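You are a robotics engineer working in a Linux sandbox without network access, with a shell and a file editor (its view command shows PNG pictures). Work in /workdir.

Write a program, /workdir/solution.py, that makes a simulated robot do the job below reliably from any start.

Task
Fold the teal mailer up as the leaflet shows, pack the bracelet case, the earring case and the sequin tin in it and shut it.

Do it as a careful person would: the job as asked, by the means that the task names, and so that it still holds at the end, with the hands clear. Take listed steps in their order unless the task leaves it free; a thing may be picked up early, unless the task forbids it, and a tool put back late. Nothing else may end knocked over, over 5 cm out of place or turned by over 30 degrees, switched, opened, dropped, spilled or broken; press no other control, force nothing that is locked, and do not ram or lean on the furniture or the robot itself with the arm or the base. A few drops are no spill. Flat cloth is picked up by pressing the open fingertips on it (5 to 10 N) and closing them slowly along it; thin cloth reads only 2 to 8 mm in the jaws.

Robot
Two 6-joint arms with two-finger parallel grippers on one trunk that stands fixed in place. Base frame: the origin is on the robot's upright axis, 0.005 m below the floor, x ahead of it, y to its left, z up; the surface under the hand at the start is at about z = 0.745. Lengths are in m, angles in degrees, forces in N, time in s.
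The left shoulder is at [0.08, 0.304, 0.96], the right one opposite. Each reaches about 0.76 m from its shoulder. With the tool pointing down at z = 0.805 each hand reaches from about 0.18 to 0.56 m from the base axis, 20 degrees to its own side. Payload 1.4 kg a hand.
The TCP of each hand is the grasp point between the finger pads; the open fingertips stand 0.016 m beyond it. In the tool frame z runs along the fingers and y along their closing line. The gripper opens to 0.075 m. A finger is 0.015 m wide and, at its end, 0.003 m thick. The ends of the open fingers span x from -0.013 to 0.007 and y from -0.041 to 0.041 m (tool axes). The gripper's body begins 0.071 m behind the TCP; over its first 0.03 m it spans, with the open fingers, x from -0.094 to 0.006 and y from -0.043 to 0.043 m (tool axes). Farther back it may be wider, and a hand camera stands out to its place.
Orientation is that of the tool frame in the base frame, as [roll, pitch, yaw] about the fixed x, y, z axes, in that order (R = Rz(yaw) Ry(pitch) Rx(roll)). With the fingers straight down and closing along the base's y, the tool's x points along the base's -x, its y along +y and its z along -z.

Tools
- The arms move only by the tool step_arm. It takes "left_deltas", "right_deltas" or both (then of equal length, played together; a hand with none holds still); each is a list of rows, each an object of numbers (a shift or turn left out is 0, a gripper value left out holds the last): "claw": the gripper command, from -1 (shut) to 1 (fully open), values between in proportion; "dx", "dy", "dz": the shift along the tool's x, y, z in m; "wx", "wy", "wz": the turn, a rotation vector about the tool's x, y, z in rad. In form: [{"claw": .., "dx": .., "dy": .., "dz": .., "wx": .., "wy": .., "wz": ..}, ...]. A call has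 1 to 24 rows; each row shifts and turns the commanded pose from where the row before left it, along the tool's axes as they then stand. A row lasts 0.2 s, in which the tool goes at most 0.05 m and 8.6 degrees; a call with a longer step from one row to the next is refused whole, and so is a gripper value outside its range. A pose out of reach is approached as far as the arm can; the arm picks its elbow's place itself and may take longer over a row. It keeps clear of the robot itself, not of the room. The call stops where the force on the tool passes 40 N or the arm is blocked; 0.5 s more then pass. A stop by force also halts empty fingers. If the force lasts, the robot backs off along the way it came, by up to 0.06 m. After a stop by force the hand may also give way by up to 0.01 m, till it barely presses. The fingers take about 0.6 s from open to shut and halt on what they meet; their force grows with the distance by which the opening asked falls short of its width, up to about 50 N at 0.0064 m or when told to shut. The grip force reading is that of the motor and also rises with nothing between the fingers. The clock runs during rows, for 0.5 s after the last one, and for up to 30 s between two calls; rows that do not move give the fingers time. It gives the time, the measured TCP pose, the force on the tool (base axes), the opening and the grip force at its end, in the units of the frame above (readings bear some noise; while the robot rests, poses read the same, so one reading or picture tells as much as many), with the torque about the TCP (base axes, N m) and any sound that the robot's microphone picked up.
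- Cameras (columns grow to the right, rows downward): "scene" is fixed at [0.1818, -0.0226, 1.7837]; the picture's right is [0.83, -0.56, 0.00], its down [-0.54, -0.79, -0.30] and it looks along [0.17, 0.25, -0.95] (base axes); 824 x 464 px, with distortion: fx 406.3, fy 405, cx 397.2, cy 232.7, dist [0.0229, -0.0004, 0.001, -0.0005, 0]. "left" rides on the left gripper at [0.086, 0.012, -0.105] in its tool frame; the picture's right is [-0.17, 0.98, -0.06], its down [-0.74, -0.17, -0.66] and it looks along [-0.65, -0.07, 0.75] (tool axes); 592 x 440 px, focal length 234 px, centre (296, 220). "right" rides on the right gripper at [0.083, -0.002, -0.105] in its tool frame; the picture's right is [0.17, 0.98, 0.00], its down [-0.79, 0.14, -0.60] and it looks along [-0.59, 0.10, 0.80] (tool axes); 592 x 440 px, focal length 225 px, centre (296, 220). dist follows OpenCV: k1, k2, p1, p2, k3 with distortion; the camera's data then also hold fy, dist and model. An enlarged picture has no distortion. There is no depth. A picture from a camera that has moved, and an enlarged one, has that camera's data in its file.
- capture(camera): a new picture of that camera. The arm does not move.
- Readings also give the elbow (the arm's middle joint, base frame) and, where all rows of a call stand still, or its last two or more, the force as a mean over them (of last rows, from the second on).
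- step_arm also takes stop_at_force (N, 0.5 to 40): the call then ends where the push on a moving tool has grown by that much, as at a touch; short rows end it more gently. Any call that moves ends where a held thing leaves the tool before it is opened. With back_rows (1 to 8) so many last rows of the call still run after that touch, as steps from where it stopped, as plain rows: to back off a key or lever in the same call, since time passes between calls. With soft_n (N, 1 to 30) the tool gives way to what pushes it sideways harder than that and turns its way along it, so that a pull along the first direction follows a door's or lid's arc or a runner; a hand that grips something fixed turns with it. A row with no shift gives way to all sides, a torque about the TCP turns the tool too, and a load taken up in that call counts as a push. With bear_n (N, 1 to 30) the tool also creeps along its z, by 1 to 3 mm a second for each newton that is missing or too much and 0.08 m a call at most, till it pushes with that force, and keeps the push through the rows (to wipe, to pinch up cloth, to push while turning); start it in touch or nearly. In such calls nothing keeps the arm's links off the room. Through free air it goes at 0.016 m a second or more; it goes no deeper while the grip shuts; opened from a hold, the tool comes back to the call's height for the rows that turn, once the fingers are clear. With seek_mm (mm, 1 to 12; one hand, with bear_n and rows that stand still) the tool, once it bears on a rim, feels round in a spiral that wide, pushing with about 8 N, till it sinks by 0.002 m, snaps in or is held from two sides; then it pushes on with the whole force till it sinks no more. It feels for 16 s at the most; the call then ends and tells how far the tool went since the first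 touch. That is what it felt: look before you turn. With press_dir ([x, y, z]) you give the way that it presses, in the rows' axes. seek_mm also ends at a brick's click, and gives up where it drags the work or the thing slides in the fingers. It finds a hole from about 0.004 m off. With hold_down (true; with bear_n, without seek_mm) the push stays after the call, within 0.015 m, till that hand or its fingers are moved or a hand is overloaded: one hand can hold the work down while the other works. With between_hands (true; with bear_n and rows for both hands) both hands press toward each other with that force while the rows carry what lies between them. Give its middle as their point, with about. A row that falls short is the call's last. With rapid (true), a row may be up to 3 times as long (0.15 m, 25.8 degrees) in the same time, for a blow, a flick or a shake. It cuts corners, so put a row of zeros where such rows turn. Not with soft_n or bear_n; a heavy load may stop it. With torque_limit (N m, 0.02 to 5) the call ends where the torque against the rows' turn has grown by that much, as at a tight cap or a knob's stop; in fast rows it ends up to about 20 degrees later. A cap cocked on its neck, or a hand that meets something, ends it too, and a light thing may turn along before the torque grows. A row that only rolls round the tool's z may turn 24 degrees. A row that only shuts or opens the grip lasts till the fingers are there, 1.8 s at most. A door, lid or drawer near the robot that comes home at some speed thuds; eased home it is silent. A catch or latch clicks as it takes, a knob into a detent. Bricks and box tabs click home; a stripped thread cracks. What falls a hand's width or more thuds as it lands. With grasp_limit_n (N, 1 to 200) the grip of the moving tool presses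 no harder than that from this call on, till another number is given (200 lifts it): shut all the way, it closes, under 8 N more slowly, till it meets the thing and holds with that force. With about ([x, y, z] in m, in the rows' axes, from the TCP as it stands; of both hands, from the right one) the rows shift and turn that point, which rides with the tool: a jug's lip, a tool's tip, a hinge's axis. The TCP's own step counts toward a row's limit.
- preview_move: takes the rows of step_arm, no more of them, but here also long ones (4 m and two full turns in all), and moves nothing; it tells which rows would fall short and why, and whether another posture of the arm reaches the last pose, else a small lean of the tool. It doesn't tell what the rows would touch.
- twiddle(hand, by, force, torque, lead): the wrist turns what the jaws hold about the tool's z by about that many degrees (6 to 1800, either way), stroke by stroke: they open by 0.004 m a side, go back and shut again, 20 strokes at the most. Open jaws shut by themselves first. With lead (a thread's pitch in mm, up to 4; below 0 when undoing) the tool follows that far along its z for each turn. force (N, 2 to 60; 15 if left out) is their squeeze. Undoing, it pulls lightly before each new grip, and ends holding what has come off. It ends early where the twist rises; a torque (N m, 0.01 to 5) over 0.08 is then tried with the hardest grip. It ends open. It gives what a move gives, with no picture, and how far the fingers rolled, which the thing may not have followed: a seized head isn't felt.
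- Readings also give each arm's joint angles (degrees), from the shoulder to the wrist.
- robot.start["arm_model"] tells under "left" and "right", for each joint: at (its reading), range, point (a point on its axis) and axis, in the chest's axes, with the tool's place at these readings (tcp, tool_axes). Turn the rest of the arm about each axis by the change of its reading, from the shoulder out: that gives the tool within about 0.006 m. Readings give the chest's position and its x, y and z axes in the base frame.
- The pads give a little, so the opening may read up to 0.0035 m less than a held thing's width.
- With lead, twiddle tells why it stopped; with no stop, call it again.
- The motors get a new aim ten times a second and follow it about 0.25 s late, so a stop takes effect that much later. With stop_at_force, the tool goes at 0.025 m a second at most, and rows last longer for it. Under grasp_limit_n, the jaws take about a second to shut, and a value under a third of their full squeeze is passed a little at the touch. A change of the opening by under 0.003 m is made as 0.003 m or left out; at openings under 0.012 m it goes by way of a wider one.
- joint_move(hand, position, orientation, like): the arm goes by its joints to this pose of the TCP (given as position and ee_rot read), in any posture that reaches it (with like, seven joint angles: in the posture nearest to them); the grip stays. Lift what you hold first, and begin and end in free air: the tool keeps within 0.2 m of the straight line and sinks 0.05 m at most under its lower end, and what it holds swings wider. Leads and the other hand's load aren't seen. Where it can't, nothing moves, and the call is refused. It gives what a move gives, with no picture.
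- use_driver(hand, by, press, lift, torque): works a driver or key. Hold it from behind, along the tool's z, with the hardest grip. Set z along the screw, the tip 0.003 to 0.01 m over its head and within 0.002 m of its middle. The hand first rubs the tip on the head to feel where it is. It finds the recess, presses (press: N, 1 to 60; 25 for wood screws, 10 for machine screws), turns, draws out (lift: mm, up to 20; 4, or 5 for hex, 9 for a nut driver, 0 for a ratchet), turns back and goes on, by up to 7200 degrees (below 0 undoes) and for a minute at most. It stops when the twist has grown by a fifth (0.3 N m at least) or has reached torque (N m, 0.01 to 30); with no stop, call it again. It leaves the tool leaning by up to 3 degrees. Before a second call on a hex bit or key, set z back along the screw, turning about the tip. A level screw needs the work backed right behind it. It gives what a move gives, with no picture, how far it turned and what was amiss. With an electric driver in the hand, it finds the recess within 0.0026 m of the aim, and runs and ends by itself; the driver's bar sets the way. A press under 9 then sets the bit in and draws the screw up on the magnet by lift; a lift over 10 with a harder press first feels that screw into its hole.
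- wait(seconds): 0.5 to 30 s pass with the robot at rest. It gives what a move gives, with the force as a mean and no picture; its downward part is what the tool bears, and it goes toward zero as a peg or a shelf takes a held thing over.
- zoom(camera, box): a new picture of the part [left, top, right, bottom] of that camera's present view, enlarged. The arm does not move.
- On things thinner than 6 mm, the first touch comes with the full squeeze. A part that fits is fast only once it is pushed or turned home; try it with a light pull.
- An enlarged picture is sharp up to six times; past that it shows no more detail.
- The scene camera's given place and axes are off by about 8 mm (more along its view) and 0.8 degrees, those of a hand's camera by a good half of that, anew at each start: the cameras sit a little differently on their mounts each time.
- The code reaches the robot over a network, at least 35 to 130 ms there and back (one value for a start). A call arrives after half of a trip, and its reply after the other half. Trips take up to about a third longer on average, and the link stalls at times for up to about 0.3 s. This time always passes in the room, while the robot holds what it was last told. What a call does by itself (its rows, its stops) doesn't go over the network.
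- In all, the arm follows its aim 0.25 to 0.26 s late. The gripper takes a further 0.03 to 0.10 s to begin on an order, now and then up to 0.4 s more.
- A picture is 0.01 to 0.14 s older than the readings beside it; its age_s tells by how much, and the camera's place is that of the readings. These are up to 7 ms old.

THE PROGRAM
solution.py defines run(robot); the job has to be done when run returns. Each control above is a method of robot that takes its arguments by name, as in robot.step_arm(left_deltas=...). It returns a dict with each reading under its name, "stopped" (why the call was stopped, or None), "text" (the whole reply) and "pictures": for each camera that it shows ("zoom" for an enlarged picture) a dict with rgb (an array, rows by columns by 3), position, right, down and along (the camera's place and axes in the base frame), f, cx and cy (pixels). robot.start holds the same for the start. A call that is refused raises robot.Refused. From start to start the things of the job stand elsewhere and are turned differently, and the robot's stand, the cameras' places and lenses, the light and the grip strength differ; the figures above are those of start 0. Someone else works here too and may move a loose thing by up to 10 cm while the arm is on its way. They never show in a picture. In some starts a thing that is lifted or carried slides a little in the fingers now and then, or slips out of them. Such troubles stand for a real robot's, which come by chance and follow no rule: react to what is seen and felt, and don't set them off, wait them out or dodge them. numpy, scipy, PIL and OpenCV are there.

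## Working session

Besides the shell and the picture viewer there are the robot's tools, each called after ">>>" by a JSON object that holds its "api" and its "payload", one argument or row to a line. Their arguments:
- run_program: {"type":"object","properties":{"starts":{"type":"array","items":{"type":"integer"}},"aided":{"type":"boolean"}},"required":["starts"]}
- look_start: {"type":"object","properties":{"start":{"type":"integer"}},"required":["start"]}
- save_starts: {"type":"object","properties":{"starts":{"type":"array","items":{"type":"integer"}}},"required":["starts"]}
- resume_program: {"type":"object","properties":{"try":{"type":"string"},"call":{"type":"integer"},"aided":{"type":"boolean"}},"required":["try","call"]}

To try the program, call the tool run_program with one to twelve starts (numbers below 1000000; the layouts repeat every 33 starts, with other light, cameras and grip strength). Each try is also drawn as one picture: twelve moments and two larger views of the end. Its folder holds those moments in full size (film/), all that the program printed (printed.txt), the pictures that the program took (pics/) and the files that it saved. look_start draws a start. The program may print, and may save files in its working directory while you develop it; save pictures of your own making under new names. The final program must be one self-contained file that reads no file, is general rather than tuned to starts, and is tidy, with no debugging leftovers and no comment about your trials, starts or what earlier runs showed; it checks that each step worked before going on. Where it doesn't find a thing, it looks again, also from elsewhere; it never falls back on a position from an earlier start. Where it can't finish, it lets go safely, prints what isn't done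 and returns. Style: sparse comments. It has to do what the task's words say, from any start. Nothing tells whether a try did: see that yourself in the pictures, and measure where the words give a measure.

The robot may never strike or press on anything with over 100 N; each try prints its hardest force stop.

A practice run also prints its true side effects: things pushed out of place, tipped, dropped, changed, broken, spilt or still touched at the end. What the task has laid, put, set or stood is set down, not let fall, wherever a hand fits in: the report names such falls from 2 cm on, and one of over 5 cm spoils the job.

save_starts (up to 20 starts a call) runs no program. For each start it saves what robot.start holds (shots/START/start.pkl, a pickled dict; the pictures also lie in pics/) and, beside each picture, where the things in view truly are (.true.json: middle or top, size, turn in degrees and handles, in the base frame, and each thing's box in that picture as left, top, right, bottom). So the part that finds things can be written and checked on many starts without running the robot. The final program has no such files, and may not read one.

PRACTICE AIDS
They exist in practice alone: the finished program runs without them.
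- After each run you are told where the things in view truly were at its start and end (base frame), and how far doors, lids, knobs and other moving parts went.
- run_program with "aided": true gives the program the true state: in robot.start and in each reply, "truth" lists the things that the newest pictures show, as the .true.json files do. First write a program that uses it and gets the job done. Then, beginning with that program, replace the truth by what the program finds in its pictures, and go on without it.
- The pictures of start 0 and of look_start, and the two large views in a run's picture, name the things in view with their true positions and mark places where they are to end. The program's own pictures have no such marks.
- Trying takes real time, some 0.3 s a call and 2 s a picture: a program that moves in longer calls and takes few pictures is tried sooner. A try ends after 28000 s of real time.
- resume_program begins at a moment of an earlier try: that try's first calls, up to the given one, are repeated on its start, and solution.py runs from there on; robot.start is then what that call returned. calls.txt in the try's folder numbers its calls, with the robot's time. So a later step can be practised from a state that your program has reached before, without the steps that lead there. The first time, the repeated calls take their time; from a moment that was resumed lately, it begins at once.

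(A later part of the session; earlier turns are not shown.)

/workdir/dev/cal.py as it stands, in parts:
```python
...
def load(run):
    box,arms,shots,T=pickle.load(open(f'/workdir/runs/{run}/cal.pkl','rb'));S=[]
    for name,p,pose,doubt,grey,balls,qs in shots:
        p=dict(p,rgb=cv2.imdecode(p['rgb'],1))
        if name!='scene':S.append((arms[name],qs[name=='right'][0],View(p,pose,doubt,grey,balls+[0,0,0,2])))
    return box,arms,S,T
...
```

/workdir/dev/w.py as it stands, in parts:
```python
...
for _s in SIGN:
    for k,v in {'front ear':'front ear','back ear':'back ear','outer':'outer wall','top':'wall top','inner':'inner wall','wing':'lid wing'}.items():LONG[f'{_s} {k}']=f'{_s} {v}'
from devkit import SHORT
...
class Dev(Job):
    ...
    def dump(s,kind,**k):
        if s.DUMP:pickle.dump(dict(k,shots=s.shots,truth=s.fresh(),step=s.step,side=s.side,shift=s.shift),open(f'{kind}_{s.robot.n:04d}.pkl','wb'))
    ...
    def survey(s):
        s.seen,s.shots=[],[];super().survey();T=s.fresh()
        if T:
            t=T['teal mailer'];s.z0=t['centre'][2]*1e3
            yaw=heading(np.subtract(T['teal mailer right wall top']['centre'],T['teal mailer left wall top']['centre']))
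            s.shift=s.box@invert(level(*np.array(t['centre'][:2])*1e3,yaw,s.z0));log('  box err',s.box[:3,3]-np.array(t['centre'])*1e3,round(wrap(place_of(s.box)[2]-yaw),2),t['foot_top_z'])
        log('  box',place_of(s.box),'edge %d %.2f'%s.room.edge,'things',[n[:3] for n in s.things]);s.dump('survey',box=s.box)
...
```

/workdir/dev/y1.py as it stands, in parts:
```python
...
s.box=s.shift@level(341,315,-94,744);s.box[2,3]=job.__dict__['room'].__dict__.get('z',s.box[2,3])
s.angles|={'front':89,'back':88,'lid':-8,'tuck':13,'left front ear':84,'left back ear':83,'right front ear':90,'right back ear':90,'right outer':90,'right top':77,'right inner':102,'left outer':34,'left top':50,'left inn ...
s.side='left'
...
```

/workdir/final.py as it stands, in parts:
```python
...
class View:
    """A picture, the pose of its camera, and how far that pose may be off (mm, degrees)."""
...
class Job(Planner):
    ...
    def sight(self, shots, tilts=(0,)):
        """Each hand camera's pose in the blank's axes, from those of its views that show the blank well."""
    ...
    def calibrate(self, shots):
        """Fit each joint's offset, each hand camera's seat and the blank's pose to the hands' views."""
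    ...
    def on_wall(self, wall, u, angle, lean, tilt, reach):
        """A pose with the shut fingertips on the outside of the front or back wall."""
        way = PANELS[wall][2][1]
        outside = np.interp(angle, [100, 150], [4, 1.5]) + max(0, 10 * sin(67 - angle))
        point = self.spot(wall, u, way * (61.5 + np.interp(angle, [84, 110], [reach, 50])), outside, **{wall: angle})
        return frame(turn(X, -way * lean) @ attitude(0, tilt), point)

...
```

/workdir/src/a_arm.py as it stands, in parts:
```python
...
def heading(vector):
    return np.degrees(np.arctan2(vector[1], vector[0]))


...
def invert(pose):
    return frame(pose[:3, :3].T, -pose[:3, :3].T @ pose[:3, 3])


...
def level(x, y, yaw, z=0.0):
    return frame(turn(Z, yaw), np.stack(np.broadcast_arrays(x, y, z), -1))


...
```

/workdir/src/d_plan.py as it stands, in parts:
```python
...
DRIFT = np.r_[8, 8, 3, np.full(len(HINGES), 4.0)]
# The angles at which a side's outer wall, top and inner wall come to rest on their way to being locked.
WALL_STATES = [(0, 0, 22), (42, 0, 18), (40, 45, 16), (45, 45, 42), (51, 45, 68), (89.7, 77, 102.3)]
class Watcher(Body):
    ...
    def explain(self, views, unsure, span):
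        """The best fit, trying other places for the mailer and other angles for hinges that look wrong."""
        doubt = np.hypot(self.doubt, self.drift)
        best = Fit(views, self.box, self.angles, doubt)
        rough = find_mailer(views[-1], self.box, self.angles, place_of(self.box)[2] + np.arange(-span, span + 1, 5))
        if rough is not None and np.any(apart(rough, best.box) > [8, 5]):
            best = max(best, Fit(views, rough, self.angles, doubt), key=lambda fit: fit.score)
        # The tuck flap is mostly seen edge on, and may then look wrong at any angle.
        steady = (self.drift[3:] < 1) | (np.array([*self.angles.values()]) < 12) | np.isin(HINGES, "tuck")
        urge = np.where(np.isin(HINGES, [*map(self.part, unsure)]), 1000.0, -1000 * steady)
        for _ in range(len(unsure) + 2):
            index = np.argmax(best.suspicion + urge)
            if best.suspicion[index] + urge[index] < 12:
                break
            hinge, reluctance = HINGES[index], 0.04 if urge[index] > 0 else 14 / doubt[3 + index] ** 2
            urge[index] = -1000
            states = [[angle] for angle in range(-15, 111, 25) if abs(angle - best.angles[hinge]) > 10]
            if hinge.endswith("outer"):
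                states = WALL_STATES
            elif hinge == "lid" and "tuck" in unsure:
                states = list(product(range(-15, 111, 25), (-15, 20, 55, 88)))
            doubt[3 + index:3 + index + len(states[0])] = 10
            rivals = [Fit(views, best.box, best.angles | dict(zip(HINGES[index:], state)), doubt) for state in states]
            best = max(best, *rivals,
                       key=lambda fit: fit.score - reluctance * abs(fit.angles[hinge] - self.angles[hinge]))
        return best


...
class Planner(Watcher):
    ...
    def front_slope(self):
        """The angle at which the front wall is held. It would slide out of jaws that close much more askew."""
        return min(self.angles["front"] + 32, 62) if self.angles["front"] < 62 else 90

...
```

```bash
cd /workdir && sed -n 125,424p src/a_arm.py
```

```text
    return spin(np.radians([-lean_y, lean_x, 0.0])) @ turn(Z, camera_side) @ turn(X, 180)


def straddle(point, rotation, gap, toward):
    """The pose with one fingertip at the point and the other one on the given side of it."""
    jaws = rotation[:, 1]
    return frame(rotation, point + jaws * np.sign(jaws @ toward) * gap / 2)


def placed(axes, poses):
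    """Poses of a hand, given in axes that may be mirrored."""
    return axes @ poses @ np.diag([1, np.sign(np.linalg.det(axes).sum()), 1, 1])


def camera_pose(picture):
    axes = np.c_[picture["right"], picture["down"], picture["along"]]
    return frame(spin(rotvec(axes)), METRE * np.array(picture["position"]))


# --------------------------------------------------------------------- arm

JOINTS = [0, 1, 3, 4, 5, 6]
TIP = frame(origin=(-1, 0, 16))
OPEN, NARROW = 75.0, 3.0
WRIST, WRIST_LINK = np.array([-43.0, 0, -182]), 74.0
STRAIGHT_ELBOW, LEAST_BEND = 14, 8
PLAY = np.array([0.28, 0.7, 0.65, 0.5, 0.48, 0.4])
STIFFNESS = np.radians([80, 80, 85, 14, 11, 11]) * METRE
LEAD = np.array([6, 6, 6, 14, 14, 8])
# Balls as x, y, z and radius: those that the robot keeps off its body, then the hand's real shape.
GUARD = np.array([[-4, 36, -20, 40], [-4, -36, -20, 40], [-7, 48, -72, 44], [-7, -48, -72, 44],
                  [-80, 49, -79, 43], [-80, -49, -79, 43], [-52, 0, -135, 61], [-44, 0, -217, 55],
                  [89, 5, -137, 38]])
FINGER = np.array([[0, 2, -4, 5], [-3, 3, -15, 8], [-8, 5, -28, 12], [-4, 9, -45, 12], [-28, 8, -45, 12],
                   [-6, 14, -68, 17], [-35, 14, -65, 16], [-58, 14, -66, 16], [-82, 14, -73, 16]])
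PALM = np.array([[-15, 28, -92, 21], [-15, -28, -92, 21], [-75, 28, -92, 21], [-75, -28, -92, 21],
                 [-44, 0, -122, 38], [-44, 0, -178, 55], [98, 5, -131, 27], [25, 0, -135, 14], [55, 0, -135, 14]])
RADII = np.r_[FINGER[:, 3], FINGER[:, 3], PALM[:, 3], 42, 55, [42] * 4, [45] * 3]


class Arm:
    """Kinematics of one arm, as read from its motors and as it truly stands."""

    def __init__(self, name, start):
        model = start["arm_model"][name]
        chest = np.array(start["chest position"])
        self.name, self.sign = name, SIGN[name]
        self.home = np.array(model["at"])[JOINTS]
        self.limits = np.array(model["range"], float)[JOINTS] + [3, -3]
        self.limits[2, 0] = STRAIGHT_ELBOW + LEAST_BEND
        self.points = METRE * (np.array(model["point"])[JOINTS] + chest)
        self.axes = unit(np.array(model["axis"])[JOINTS])
        self.tool = frame(spin(rotvec(np.array(model["tool_axes"]).T)), METRE * (model["tcp"] + chest))
        self.home_shape = self.shape(self.tool @ TIP)
        self.sense = np.sign(self.shape(self.chain(self.home + 0.5)[0] @ TIP) - self.home_shape)
        self.offset = np.zeros(6)
        self.sag = np.array([0, -1.43, 0, -1.15, 0, 0]) / METRE
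        read = Rotation.from_euler("xyz", start[name + "_ee_rot"], degrees=True).as_matrix()
        read = frame(read, METRE * np.array(start[name + "_position"]))
        self.eye = invert(read @ TIP) @ camera_pose(start["pictures"][name])
        self.q, self.goal = self.home.copy(), self.home.copy()
        self.slack, self.load = np.zeros(6), np.zeros(9)
        self.command, self.gap, self.berth = self.tool.copy(), OPEN, 0

    def chain(self, q):
        """The TCP's pose and each joint's point and axis."""
        pose, points, axes = frame(origin=np.zeros(q.shape[:-1] + (3,))), [], []
        for i, (point, axis) in enumerate(zip(self.points, self.axes)):
            points.append(carry(pose, point))
            axes.append(pose[..., :3, :3] @ axis)
            pose = pose @ about(point, turn(axis, q[..., i] - self.home[i]))
        return pose @ self.tool, np.stack(points, -2), np.stack(axes, -2)

    def tip(self, q=None):
        """The true pose of the point between the fingertips."""
        q = self.q if q is None else q
        _, points, axes = self.chain(q)
        lever = points[..., 5:, :] - points
        droop = self.sag * (axes[..., 0] * lever[..., 1] - axes[..., 1] * lever[..., 0])
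        return self.chain(q + self.offset + droop)[0] @ TIP

    def balls(self, q, gap):
        """The middles of the balls that stand for the whole arm."""
        pose, points, axes = self.chain(q + self.offset)
        finger = FINGER[:, :3] + gap / 2 * Y
        hand = carry(pose @ TIP, np.vstack([finger, finger * [1, -1, 1], PALM[:, :3]]))
        shoulder, elbow, wrist = (points[..., i:i + 1, :] for i in (1, 2, 3))
        outward = axes[..., 4:5, :] * np.sign(self.axes[4] @ (self.points[4] - self.points[0]))
        motor = carry(pose @ TIP, [WRIST]) + 55 * outward
        share = np.arange(5)[:, None] / 4
        return np.concatenate([hand, motor, wrist + share * (elbow - wrist),
                               elbow + share[1:4] * (shoulder - elbow)], -2)

    def bearing(self, point):
        return heading(point - self.points[0])

    def shape(self, poses):
        """The six angles of the links for these fingertip poses. The elbow's is negative beyond full stretch."""
        upper, fore = length(np.diff(self.points[1:4], axis=0))
        reach = carry(poses, WRIST) - self.points[0]
        base = np.arctan2(reach[..., 1], reach[..., 0])
        out = np.stack([np.cos(base), np.sin(base), 0 * base], -1)
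        aside = np.cross(Z, out)
        x, y, z = np.moveaxis(poses[..., :3, :3], -1, 0)
        pitch = np.arctan2((z * out).sum(-1), -z[..., 2])
        shoulder = self.points[1] - self.points[0]
        ahead = (reach * out).sum(-1) - length(shoulder[:2]) - WRIST_LINK * np.sin(pitch)
        above = reach[..., 2] - shoulder[2] + WRIST_LINK * np.cos(pitch)
        stretch = (ahead ** 2 + above ** 2 - upper ** 2 - fore ** 2) / (2 * upper * fore)
        elbow = np.arccos(np.clip(stretch, -1, 1)) - np.arccosh(np.maximum(stretch, 1))
        bend = np.maximum(elbow, np.radians(LEAST_BEND))
        rise = np.arctan2(above, ahead) + np.arctan2(fore * np.sin(bend), upper + fore * np.cos(bend))
        x, y, z = ((axis * aside).sum(-1) for axis in (x, y, z))
        angles = [base, rise, elbow, rise - bend - pitch, np.arcsin(z.clip(-1, 1)), np.arctan2(x, y)]
        return np.degrees(np.stack(angles, -1))

    def inverse(self, poses):
        return self.home + self.sense * (self.shape(poses) - self.home_shape) - self.offset

    def eased(self, pose):
        """The pose, leant about the fingertips as far as it takes to bring it within reach."""
        aside = unit(np.cross(Z, pose[:3, 3] - self.points[0]))
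        leans = np.arange(-20, 21)
        poses = frame(turn(aside, leans) @ pose[:3, :3], pose[:3, 3])
        return poses[np.argmax(np.minimum(self.ease(poses), 0) - np.abs(leans) / 4)]

    def solve(self, pose):
        """Joint readings at which the fingertips truly have this pose, or nearly so at a joint's end."""
        if self.ease(pose) < 0:
            pose = self.eased(pose)
        q = wanted = self.inverse(pose)
        wanted[2] = max(wanted[2], self.limits[2, 0])
        for _ in range(2):
            q = q + wanted - self.inverse(self.tip(q))
        q = np.clip(q, *self.limits.T)
        if self.ease(pose) < -8 or apart(self.tip(q), pose)[0] > 50:
            raise Trouble(f"the {self.name} hand cannot reach {pose[:3, 3].round().tolist()}")
        return q

    def leeway(self, poses, margin=0):
        """How far the hand stays from the robot's body, with an added margin to the beam in front of it."""
        x, y, z = np.moveaxis(carry(poses, GUARD[:, :3]), -1, 0)
        beam = length(np.maximum(np.stack([x - 140 - margin, np.abs(z - 823) - 25, np.abs(y) - 420], -1), 0))
        mount = np.hypot(np.maximum(np.hypot(x - 60, np.abs(y) - 300) - 40, 0), np.maximum(z - 970, 0))
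        return (np.minimum(np.minimum(beam, mount), np.hypot(x, y)) - GUARD[:, 3]).min(-1) - self.berth

    def ease(self, poses, margin=0):
        """How far poses stay from the joints' ends (degrees), from full stretch and from the robot's body (mm)."""
        q = self.inverse(poses)
        low, high = q - self.limits[:, 0], self.limits[:, 1] - q
        elbow = low[..., 2] + LEAST_BEND
        low[..., 2] = elbow ** 2 / np.where(elbow > 0, 80, -160) - 0.8
        return np.minimum(np.minimum(low, high).min(-1), self.leeway(poses, margin) - 8)

    def take_up(self, motion):
        """Note against which side of its friction each joint has to be driven."""
        self.slack = np.clip(self.slack + motion / 0.12, -1, 1)

    def order(self, q, load):
        """The pose to command so that the soft joints settle at q.

        The load is the force to exert, followed by a learnt lead for each joint.
        """
        self.take_up(q - self.goal)
        self.goal, self.load = q, load
        now, points, axes = self.chain(q)
        torque = np.cross(axes, (now @ TIP)[:3, 3] - points) @ load[:3]
        margin = np.array([2.5, 2.5, 6, 2.5, 2.5, 2.5])
        aims = q + np.outer(np.linspace(1, 0, 9), PLAY * self.slack + torque / STIFFNESS + load[3:])
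        poses = self.chain(np.clip(aims, self.limits[:, 0] - margin, self.limits[:, 1] + margin))[0]
        return poses[np.argmax(np.minimum(self.leeway(poses @ TIP), 0))]

    def row(self, pose, gap):
        step = invert(self.command) @ pose
        self.command, self.gap = pose, gap
        values = np.r_[step[:3, 3] / METRE, rotvec(step[:3, :3]), np.clip(2 * gap / OPEN - 1, -1, 1)]
        return dict(zip(("dx", "dy", "dz", "wx", "wy", "wz", "claw"), values.round(8).tolist()))


class Path:
    """Planned rows of one arm, each as joint readings, load and opening. Its aims are given in some axes."""

    def __init__(self, arm, axes=np.eye(4)):
        self.arm, self.axes, self.rows = arm, axes, []
        self.q, self.load, self.gap = arm.goal, arm.load, arm.gap

    @property
    def pose(self):
        return placed(invert(self.axes), self.arm.tip(self.q))

    def add(self, postures, force=None, gap=None, relax=False):
        load = np.zeros(9) if relax else self.load.copy()
        if force is not None:
            load[:3] = self.axes[:3, :3] @ force
        gap = self.gap if gap is None else gap
        for i, q in enumerate(postures, 1):
            self.rows.append((q, self.load + (load - self.load) * i / len(postures), gap))
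        self.q, self.load, self.gap = postures[-1], load, gap
        return self

    def line(self, pose, step=20, rows=1, **options):
        begin = self.pose
        count = max(rows, int(np.ceil(max(apart(begin, pose) / [step, 7.5]))))
        poses = [placed(self.axes, blend(begin, pose, i / count)) for i in range(1, count + 1)]
        return self.add([self.arm.solve(pose) for pose in poses], **options)

    def shift(self, x=0.0, y=0.0, z=0.0, **options):
        return self.line(moved(self.pose, x, y, z), **options)

    def back(self, distance, **options):
        return self.line(backed(self.pose, distance), **options)

    def stay(self, rows=1, **options):
        return self.add([self.q] * rows, **options)

    def jaws(self, gap):
        """Stand still till the jaws have this opening or meet something."""
        return self.stay().stay(2, gap=gap)

    def unload(self, rows=3):
        """Stop pushing, where the hand has really got to."""
        return self.add(list(np.linspace(self.q, self.arm.q, rows + 1)[1:]), relax=True)

    def swing(self, end, gap=None):
        """Go by the joints, through free air."""
        marks = self.arm.tip(np.linspace(self.q, end, 7))
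        spans = np.array([apart(a, b) for a, b in zip(marks, marks[1:])]) / [32, 6.8]
        count = max(1, int(np.ceil(6 * spans.max())))
        return self.add(list(np.linspace(self.q, end, count + 1)[1:]), gap=gap, relax=True)


class Body:
    """Both arms, and the calls that move them."""

    def __init__(self, robot):
        self.robot = robot
        self.arms = {name: Arm(name, robot.start) for name in SIGN}
        self.left, self.right = self.arms["left"], self.arms["right"]
        self.reply = robot.start
        self.clicked = False
        self.settle(self.left)
        self.settle(self.right)

    def other(self, arm):
        return self.left if arm is self.right else self.right

    def opening(self, arm):
        return METRE * self.reply[arm.name + "_finger_gap"]

    def note(self, reply):
        self.reply = reply
        self.clicked |= "click" in reply["text"]
        for name, arm in self.arms.items():
            arm.q = np.array(reply[name + "_joint angles"])[JOINTS]

    def settle(self, arm):
        """Make the commanded pose known again: it becomes the present one, or else one a little above it."""
        above = [np.clip(arm.inverse(moved(arm.tip(), z=lift)), *arm.limits.T) for lift in (10, 25, 50)]
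        arm.command, arm.goal = arm.chain(arm.q)[0], arm.q.copy()
        arm.slack, arm.load = np.zeros(6), np.zeros(9)
        for q in (arm.goal, *above):
            pose = arm.chain(q)[0]
            angles = Rotation.from_matrix(pose[:3, :3]).as_euler("xyz", degrees=True)
            with suppress(self.robot.Refused):
                self.note(self.robot.joint_move(hand=arm.name, position=(pose[:3, 3] / METRE).tolist(),
                                                orientation=angles.tolist()))
                arm.command, arm.goal = pose, q
                return

    def play(self, path, **options):
        arm, rows = path.arm, []
        for q, load, gap in path.rows:
            begin, end = arm.command, arm.order(q, load)
            parts = int(max(apart(begin, end) / [49, 8.5])) + 1
            rows += [arm.row(blend(begin, end, k / parts), gap) for k in range(1, parts + 1)]
        for first in range(0, len(rows), 24):
            try:
                self.note(self.robot.step_arm(**{arm.name + "_deltas": rows[first:first + 24]}, **options))
                fault = self.reply["stopped"] or "out of reach" in self.reply["text"] and "an arm fell short"
            except self.robot.Refused as refusal:
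                fault = str(refusal)
            if fault:
                if "robot's body" in self.reply["text"]:
                    arm.berth = min(arm.berth + 6, 12)
                self.settle(self.left)
                self.settle(self.right)
                raise (Slipped if "left the tool" in fault else Trouble)(fault)

    def steer(self, path, within=3.0, tries=2, gain=0.8, **options):
        """Play the path, then lead each joint by what it lags behind. Gives the distance still missing."""
        arm = path.arm
        for _ in range(tries):
            self.play(path, **options)
            arm.load = np.r_[arm.load[:3], np.clip(arm.load[3:] + gain * (arm.goal - arm.q), -LEAD, LEAD)]
            arm.take_up(arm.goal - arm.q)
            miss = apart(arm.tip(), arm.tip(arm.goal))[0]
            if miss < within:
                break
            path = Path(arm).stay()
        return miss
```

```bash
cd /workdir && ls runs/*/cal.pkl | wc -l; grep -h -A1 "^  cal" runs/1[2-9]*/log.txt | grep -v '^--' | paste - - | cut -c1-230 | sort -u | head -70; ls dev | tr '\n' ' '
```

```text
31
  cal 10 [0.3 0.7 1. ] [-1.  -0.3  0.5  4.3  0.4 -1.2] [ 3.5  1.3 -0. ] [ 1.4 -0.8  0.8  0.9  0.6  1.1] [2.1 2.  2.6]	  box err [-14.3   9.9   0.1] 1.38 [0.746, 0.749]
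  cal 10 [0.3 0.8 0.4] [-0.2 -0.8  0.9  0.3  0.3 -0.8] [-1.8 -1.6  1.2] [-0.7 -0.7  0.6  0.6 -1.8  1.4] [ 3.7  3.2 -0.1]	  box err [-3.6  2.9 -1. ] 0.16 [0.741, 0.744]
  cal 10 [0.3 1.6 0.9] [ 1.7 -1.2  0.3  0.   0.2 -1.4] [ 7.3 -1.8 -0.9] [-2.4 -0.2  1.2  4.8  0.2  3.6] [2.9 4.7 0.6]	  box err [-3.1 -6.5  2.6] -2.32 [0.735, 0.738]
  cal 10 [0.4 0.4 0.6] [-1.5 -0.7  0.5  3.4  1.1  2. ] [-0.6  2.5  9.9] [ 1.  -0.9  0.8  0.3 -1.  -1.6] [ 4.1  2.5 -0.1]	  box err [-18.9   7.4   4.1] 1.72 [0.737, 0.74]
  cal 10 [0.4 0.8 0.7] [-2.1 -1.   0.9  3.3 -0.5  1.4] [-5.7  3.2  0. ] [ 1.5 -1.7  1.2 -1.1 -0.1  0.6] [-3.4  0.   7.8]	  box err [-10.1  10.8   3.2] 1.64 [0.736, 0.739]
  cal 10 [0.4 1.  0.4] [-0.6 -0.3  0.2  2.4  1.4  1.9] [-5.2  0.3  5.7] [ 1.6 -0.5 -0.  -0.5  1.5  0.1] [ 7.1  6.7 -5.6]	  box err [-4.7  6.5  0.6] 1.13 [0.733, 0.736]
  cal 10 [0.4 1.8 0.8] [ 1.7 -1.4  0.5  0.   0.2 -1.4] [ 7.2 -1.9 -1.7] [-2.3 -0.3  1.2  5.   0.2  3.6] [3.  4.2 0.8]	  box err [-4.  -6.3  3.4] -2.33 [0.735, 0.738]
  cal 10 [0.5 0.3 0.9] [ 1.1 -0.9 -0.8 -2.3 -0.8 -6.1] [ 4.2 -1.  -5.3] [-1.   0.3 -1.3 -0.1  0.4 -1.9] [ 3.8  3.1 -2.2]	  box err [13.8 -3.5  0.6] -1.33 [0.737, 0.74]
  cal 10 [0.5 0.5 0.5] [ 0.4 -1.2  0.1 -0.8  0.1 -1.8] [-3.   4.2 -0.5] [-0.5 -0.7 -0.1  0.5  0.1  1.4] [-11.2  -2.9   6.1]	  box err [ 3.9 -0.6  1.3] -0.49 [0.74, 0.743]
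  cal 10 [0.5 0.5 0.5] [-1.3 -0.3  0.6  0.6 -2.6 -0.2] [-3.5  1.1  4.1] [ 0.5 -0.5  0.5 -0.1  0.3 -3.4] [-6.1  1.8 -0.6]	  box err [-4.2 -0.5 -1.6] 0.27 [0.741, 0.744]
  cal 10 [0.5 0.7 0.4] [ 1.  -0.5  0.5  0.   2.2 -0.4] [-0.8 -0.5  1.2] [ 0.4 -0.5  0.2  0.6  1.2 -1.7] [-1.   0.  -0.7]	  box err [-3.9  0.2 -1.2] -0.1 [0.739, 0.742]
  cal 10 [0.5 0.7 0.8] [ 0.1 -0.9  0.2  0.4  0.1  3.3] [ 2.4 -1.9 -5.3] [ 0.6 -0.6  0.6  0.3  2.6 -0.1] [-0.1  3.   2.6]	  box err [-1.5 -1.9  0.7] -0.04 [0.738, 0.741]
  cal 10 [0.5 1.  0.6] [ 2.  -1.3  0.6  0.3  1.8  2.2] [-5.6 -0.2  4.3] [-2.1 -1.2  1.7  3.2 -0.9  4.3] [ 4.5  2.  -0.1]	  box err [-11.5  -8.3   3.2] -2.08 [0.742, 0.745]
  cal 10 [0.6 0.4 0.6] [-1.7 -0.8 -0.   0.6 -1.   2.5] [-0.3  0.4 -3.7] [ 2.  -0.7 -0.2 -2.1  2.8 -0.2] [-4.1  5.5  3. ]	  box err [-0.   6.6  1.8] 1.32 [0.746, 0.749]
  cal 10 [0.6 0.6 0.4] [ 2.4 -1.3  0.1 -5.3  0.4  0.9] [-7.  -5.4  6. ] [-2.9 -0.3  0.   1.2 -0.6 -4.1] [-3.5 -0.9  4.8]	  box err [ 20.6 -17.7  -1. ] -2.55 [0.74, 0.743]
  cal 10 [0.6 0.6 0.5] [ 1.1 -0.5  0.4  0.1  2.1 -0.5] [-0.9 -0.6  1.9] [ 0.4 -0.5  0.3  0.6  1.2 -1.6] [-0.6  0.1 -0.8]	  box err [-3.3 -0.5 -1.3] -0.27 [0.739, 0.742]
  cal 10 [0.6 0.6 0.7] [ 1.8 -1.3  0.5 -0.1  0.2 -1.5] [-4.7 -0.8  0.9] [-2.4 -0.3  1.6  4.7  0.2  3.6] [-0.6  0.7 -1.8]	  box err [-3.7 -7.4  2.4] -2.4 [0.735, 0.738]
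  cal 10 [0.6 0.7 0.5] [-1.6 -0.7  0.5  0.3 -0.7 -1.9] [10.1  5.4 -8. ] [ 0.9 -0.6  0.1 -2.3 -0.3  1.4] [0.3 0.6 1.1]	  box err [ 1.1  6.7 -1.1] 1.06 [0.743, 0.746]
  cal 10 [0.6 0.7 0.6] [ 1.2 -1.5  0.4 -1.2  0.4  0.9] [ 2.9 -4.8 -5.1] [-1.8 -0.9  0.7  1.4 -1.1 -2. ] [-0.8  0.4  2.3]	  box err [ 0.7 -8.2  3.1] -1.24 [0.733, 0.736]
  cal 10 [0.6 1.  0.7] [-2.6  0.6 -0.2  6.4  2.8  0.8] [ 0.3  0.6 -1.5] [ 4.2 -0.9 -0.3 -2.5  1.3 -1.6] [-4.8  6.   9.3]	  box err [-14.3  21.9   2.9] 3.45 [0.731, 0.734]
  cal 10 [0.7 0.4 0.6] [-0.8 -0.7  0.3  0.6 -0.9 -0.1] [-6.6 -2.   7.9] [ 1.  -0.8  0.5 -1.1  1.6 -1.5] [-0.8  0.7  6.4]	  box err [-2.6  1.8  1.4] 0.7 [0.735, 0.738]
  cal 10 [0.7 0.5 0.3] [-0.3 -1.   0.1  0.2  1.2 -2.8] [ 3.1 -4.4 -0.3] [ 1.5 -0.2 -0.7 -2.   1.1 -2.3] [ 1.2 -0.4  2. ]	  box err [1.  5.4 0.7] 0.8 [0.745, 0.748]
  cal 10 [0.7 0.6 0.6] [-1.5 -0.8  0.4  0.5 -0.7 -2. ] [10.   5.3 -8.2] [ 0.8 -0.7  0.2 -2.2 -0.3  1.4] [0.4 0.8 0.7]	  box err [ 0.8  5.9 -0.1] 1.01 [0.743, 0.746]
  cal 10 [0.7 0.8 0.7] [-1.5 -1.1  0.4  3.5  1.4  1.7] [ 4.1 -5.7 -5.4] [ 2.2 -0.8 -0.8 -0.4  1.1 -1.1] [-3.5  3.9 -0.2]	  box err [-12.6  14.    3. ] 1.89 [0.74, 0.743]
  cal 10 [0.7 0.9 0.6] [-2.9  0.7  0.2  6.1  2.8  1.1] [-0.9  2.9  2.2] [ 4.3 -0.8 -0.2 -2.7  1.4 -1. ] [-3.4  1.9 -0.1]	  box err [-14.8  23.3   0.2] 3.76 [0.731, 0.734]
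  cal 10 [0.8 0.3 0.8] [ 0.9 -1.  -0.7 -2.3 -0.8 -6.3] [ 4.1 -1.1 -4.9] [-1.   0.1 -1.1 -0.1  0.3 -1.8] [ 3.8  3.2 -1.5]	  box err [13.9 -3.2  0.4] -1.41 [0.737, 0.74]
  cal 10 [0.8 0.8 0.5] [ 0.2 -0.5 -0.1  0.1 -0.9 -0.1] [  9.6   2.7 -13.4] [ 0.8 -0.8 -0.1 -0.   3.2 -0.7] [-3.5  4.6  5.9]	  box err [-0.4 -3.5  0.3] 0.01 [0.734, 0.737]
  cal 10 [0.8 0.8 0.5] [ 0.2 -0.7  0.   0.1 -0.9  0. ] [  9.4   2.4 -13.9] [ 0.8 -0.8 -0.1  0.1  3.2 -0.7] [-3.4  4.5  5.3]	  box err [-1.3 -3.3  1.4] 0.11 [0.734, 0.737]
  cal 10 [0.8 0.9 0.6] [ 1.2 -0.2  0.7  2.2  1.8 -0.5] [-0.5 -0.   6.1] [ 0.5 -0.4  1.1  2.6  2.1 -1.6] [ 5.2 -1.1 -9. ]	  box err [-15.2  -4.3  -2.6] -0.13 [0.742, 0.745]
  cal 10 [1.  0.7 0.5] [ 0.7 -0.7  0.3 -0.1 -0.1 -1.5] [ 0.7 -0.8 -3.9] [ 0.3 -0.1  0.6  1.6  3.2 -2.5] [ 0.6 -7.1 -2.4]	  box err [-1.8 -4.2 -2. ] -0.86 [0.734, 0.737]
  cal 10 [1.8 1.7 1.2] [-2.5  0.3 -0.3  3.6  0.3 -0.2] [ 4.1 -1.4 -9.3] [ 1.3 -0.5  0.7 -3.3 -2.3 -1.1] [-6.3  0.5  7.4]	  box err [-0.8 15.7 -1.4] 2.35 [0.737, 0.74]
  cal 10 [1.9 1.6 1.2] [-2.6  0.1 -0.1  3.6  0.3 -0.2] [ 4.1 -1.3 -9.5] [ 1.5 -0.5  0.6 -3.2 -2.2 -1.1] [-6.9  0.6  7.3]	  box err [-1.  16.6 -0.6] 2.47 [0.737, 0.74]
  cal 9 [0.4 0.7 0.6] [-0.5 -0.3  1.4  1.2 -2.7 -0.1] [ 2.9 -2.2 -9.9] [-0.9 -0.5  1.9  1.9 -0.6  1. ] [-1.7  1.9  0.6]	  box err [-11.8  -3.5  -3. ] -0.55 [0.746, 0.749]
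  cal 9 [0.5 0.5 0.4] [-1.6 -0.8  0.4  2.3 -0.6  0.8] [ 5.6 -0.8 -5.7] [ 2.1 -0.6 -0.5 -1.3  2.   1.1] [ 5.4 -1.7 -9.1]	  box err [-13.8   9.5   1.7] 1.93 [0.743, 0.746]
  cal 9 [0.5 0.6 1. ] [ 3.3 -1.5 -0.5 -2.4  1.9 -0.9] [ 1.4  0.5 -2. ] [-3.3 -0.2  0.3  4.9  0.4 -0.4] [1.5 4.2 0.8]	  box err [17.6 -9.5  1.9] -3.12 [0.743, 0.746]
  cal 9 [0.6 0.6 0.4] [-1.6 -1.   0.6  2.4 -0.6  0.4] [ 5.  -5.7 -2.1] [ 2.3 -1.  -0.3 -1.1  2.   1.3] [ 1.1  0.9 -3.9]	  box err [-15.3   9.8   2.9] 1.84 [0.743, 0.746]
  cal 9 [0.8 0.6 0.3] [-2.  -1.1  0.7  2.4 -0.6  0.5] [-0.8  1.4  4.6] [ 2.2 -0.9 -0.3 -1.2  2.   0.6] [ 0.4  2.2 -1.5]	  box err [-16.4  10.5   2.7] 2.19 [0.743, 0.746]
  cal 9 [0.8 0.9 0.6] [ 3.4 -1.4 -0.5 -2.5  1.9 -0.8] [ 1.5  0.3 -1.9] [-3.4 -0.1  0.3  4.9  0.2 -0.6] [1.3 3.9 1.1]	  box err [17.9 -9.7  1.6] -3.02 [0.743, 0.746]
__pycache__ a.png all.sh an2.py an3.py an4.py an5.py an6.py an7.py an8.py b.png bd.py build.sh cal.pkl cal.py clear.py clr.py clut.py col.py d.sh dd.sh devkit.py dry.py e1.py e2.py e3.py e4.py ed.py ends.py ex.py ex2.py f1.py f2.py f3.py f4.py geo.py go.sh graft.py hist.py items.py jl.py jumps.py k.sh kin.py l.sh lag.py lags.py last.sh lay.pkl lib.py lib0.py lib1.py lk.py m0.png m1.png m2.png mm.py mont.py off.py probe.py rect.png rect.py riv.py rp.sh s.py s_move.py st.sh summ.py t1.py t2.py t3.py t4.py t5.py ta.py top.py tr.sh tt.py tv.py v2.py vis.py vs.py vs2.py vt.py vx.py w.py why.py win.sh x0.py x1.py x2.py y1.py y2.py 
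```

```bash
cd /workdir && cat dev/lib.py; cat dev/cal.py | head -40; ls runs/*/cal.pkl | tr '\n' ' '
```

```text
import sys,glob,pickle,json,time
sys.path.insert(0,'/workdir/dev')
for _f in sorted(glob.glob('/workdir/src/*.py')):exec(compile(open(_f).read(),_f,'exec'))
np.set_printoptions(suppress=True,precision=1,linewidth=220)
exec(open('/workdir/dev/lib.py').read())
import types
w=types.ModuleType('w');w.__dict__.update(globals());sys.modules['w']=w
def load(run):
    box,arms,shots,T=pickle.load(open(f'/workdir/runs/{run}/cal.pkl','rb'));S=[]
    for name,p,pose,doubt,grey,balls,qs in shots:
        p=dict(p,rgb=cv2.imdecode(p['rgb'],1))
        if name!='scene':S.append((arms[name],qs[name=='right'][0],View(p,pose,doubt,grey,balls+[0,0,0,2])))
    return box,arms,S,T
if __name__=='__main__':
  for run in sys.argv[1:]:
    box,arms,S,T=load(run);print(run,place_of(box),T['teal mailer']['centre']);ims=[]
    for a,q,v in S:
        f=Fit([v],box,dict.fromkeys(HINGES,0.),1.5*FLAT);print(a.name,f.matched,'%.2f'%f.share,'score %.0f'%f.score,apart(f.cameras[0],v.pose),place_of(invert(box)@f.box))
        im=v.picture['rgb'][...,::-1].copy()
        for c,P in(((0,0,255),carry(invert(v.pose)@box,EDGE)),((0,255,255),carry(invert(f.cameras[0])@f.box,EDGE))):
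            for x,y in project(v.picture,P[(P[:,2]>20)&(EDGE_NEIGHBOUR<0)]):cv2.circle(im,(int(x),int(y)),1,c,-1)
        ims.append(cv2.resize(im,None,fx=.62,fy=.62,interpolation=cv2.INTER_AREA))
    cv2.imwrite('/workdir/dev/a.png',np.vstack([np.hstack(ims[:5]),np.hstack(ims[5:10])]))
```

```bash
cd /workdir && nproc && cat > dev/c1.py <<'E'
"""true camera poses from calibration shots and later looks -> /tmp/cams/RUN.pkl"""
import os;os.environ['OMP_NUM_THREADS']='1';os.environ['OPENBLAS_NUM_THREADS']='1'
exec(open('/workdir/dev/cal.py').read().split("if __name__")[0])
cv2.setNumThreads(1)
LONG={'front':'front wall','back':'back wall','lid':'lid','tuck':'tuck flap'}
for _s in SIGN:
    for k,v in {'front ear':'front ear','back ear':'back ear','outer':'outer wall','top':'wall top','inner':'inner wall','wing':'lid wing'}.items():LONG[f'{_s} {k}']=f'{_s} {v}'
os.makedirs('/tmp/cams',exist_ok=True)
for run in sys.argv[1:]:
    box,arms,S,T=load(run)
    for a in arms.values():a.__dict__.setdefault('berth',0)
    raw=pickle.dumps({n:a.__dict__ for n,a in arms.items()})
    J=Job.__new__(Job);J.box=box;J.arms=arms;J.angles=dict.fromkeys(HINGES,0.);J.calibrate(S);sg=J.sight(S)
    t=T['teal mailer'];z0=t['centre'][2]*1e3
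    yaw=heading(np.subtract(T['teal mailer right wall top']['centre'],T['teal mailer left wall top']['centre']))
    B=level(*np.array(t['centre'][:2])*1e3,yaw,z0)
    out=dict(raw=pickle.loads(raw),box0=box,box=J.box,B=B,cal=[(a.name,q,c) for a,q,c in sg],later=[])
    for f in sorted(glob.glob(f'/workdir/runs/{run}/look_*.pkl')):
        D=pickle.load(open(f,'rb'));T=D['truth']
        if 'teal mailer' not in T:continue
        t=T['teal mailer'];B2=level(*np.array(t['centre'][:2])*1e3,t['yaw'],z0)
        A=D['prior'][1]|{n:T['teal mailer '+LONG[n]]['now'] for n in HINGES if 'now' in T.get('teal mailer '+LONG[n],{})}
        for name,p,pose,doubt,grey,balls,qs in D['shots']:
            if name=='scene':continue
            v=View(dict(p,rgb=cv2.imdecode(p['rgb'],1)),pose,(4,1),grey,balls+[0,0,0,2])
            F=Fit([v],D['shift']@B2,A,np.r_[12,12,3,np.full(len(HINGES),.5)])
            if F.matched>150 and F.share>.8:out['later'].append((name,qs[name=='right'][0],B2@invert(F.box)@F.cameras[0],D['step'],B2,t.get('tilt')))
    pickle.dump(out,open(f'/tmp/cams/{run}.pkl','wb'));print(run,len(sg),len(out['later']),flush=True)
E
time (ls -d runs/129_* runs/124_* runs/132_start220 runs/144_* | xargs -n1 basename | timeout 560 xargs -P $(nproc) -n1 python3 dev/c1.py 2>&1 | tail -40 | tr '\n' ';')
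```

```text
2
124_start33 10 70;124_start103 9 63;124_start35 10 65;124_start36 10 58;124_start38 10 61;124_start39 9 73;124_start40 10 70;124_start41 10 55;124_start43 10 79;124_start54 10 78;124_start61 10 70;124_start63 9 76;129_start34 11 69;129_start42 11 71;129_start43 11 75;129_start44 11 70;129_start45 11 63;129_start46 11 73;129_start47 11 67;129_start48 11 60;129_start49 11 67;129_start57 11 77;129_start61 11 80;129_start63 10 69;132_start220 11 25;144_start361 11 0;144_start367 10 0;
real	5m51.684s
user	11m5.482s
sys	0m10.999s
```

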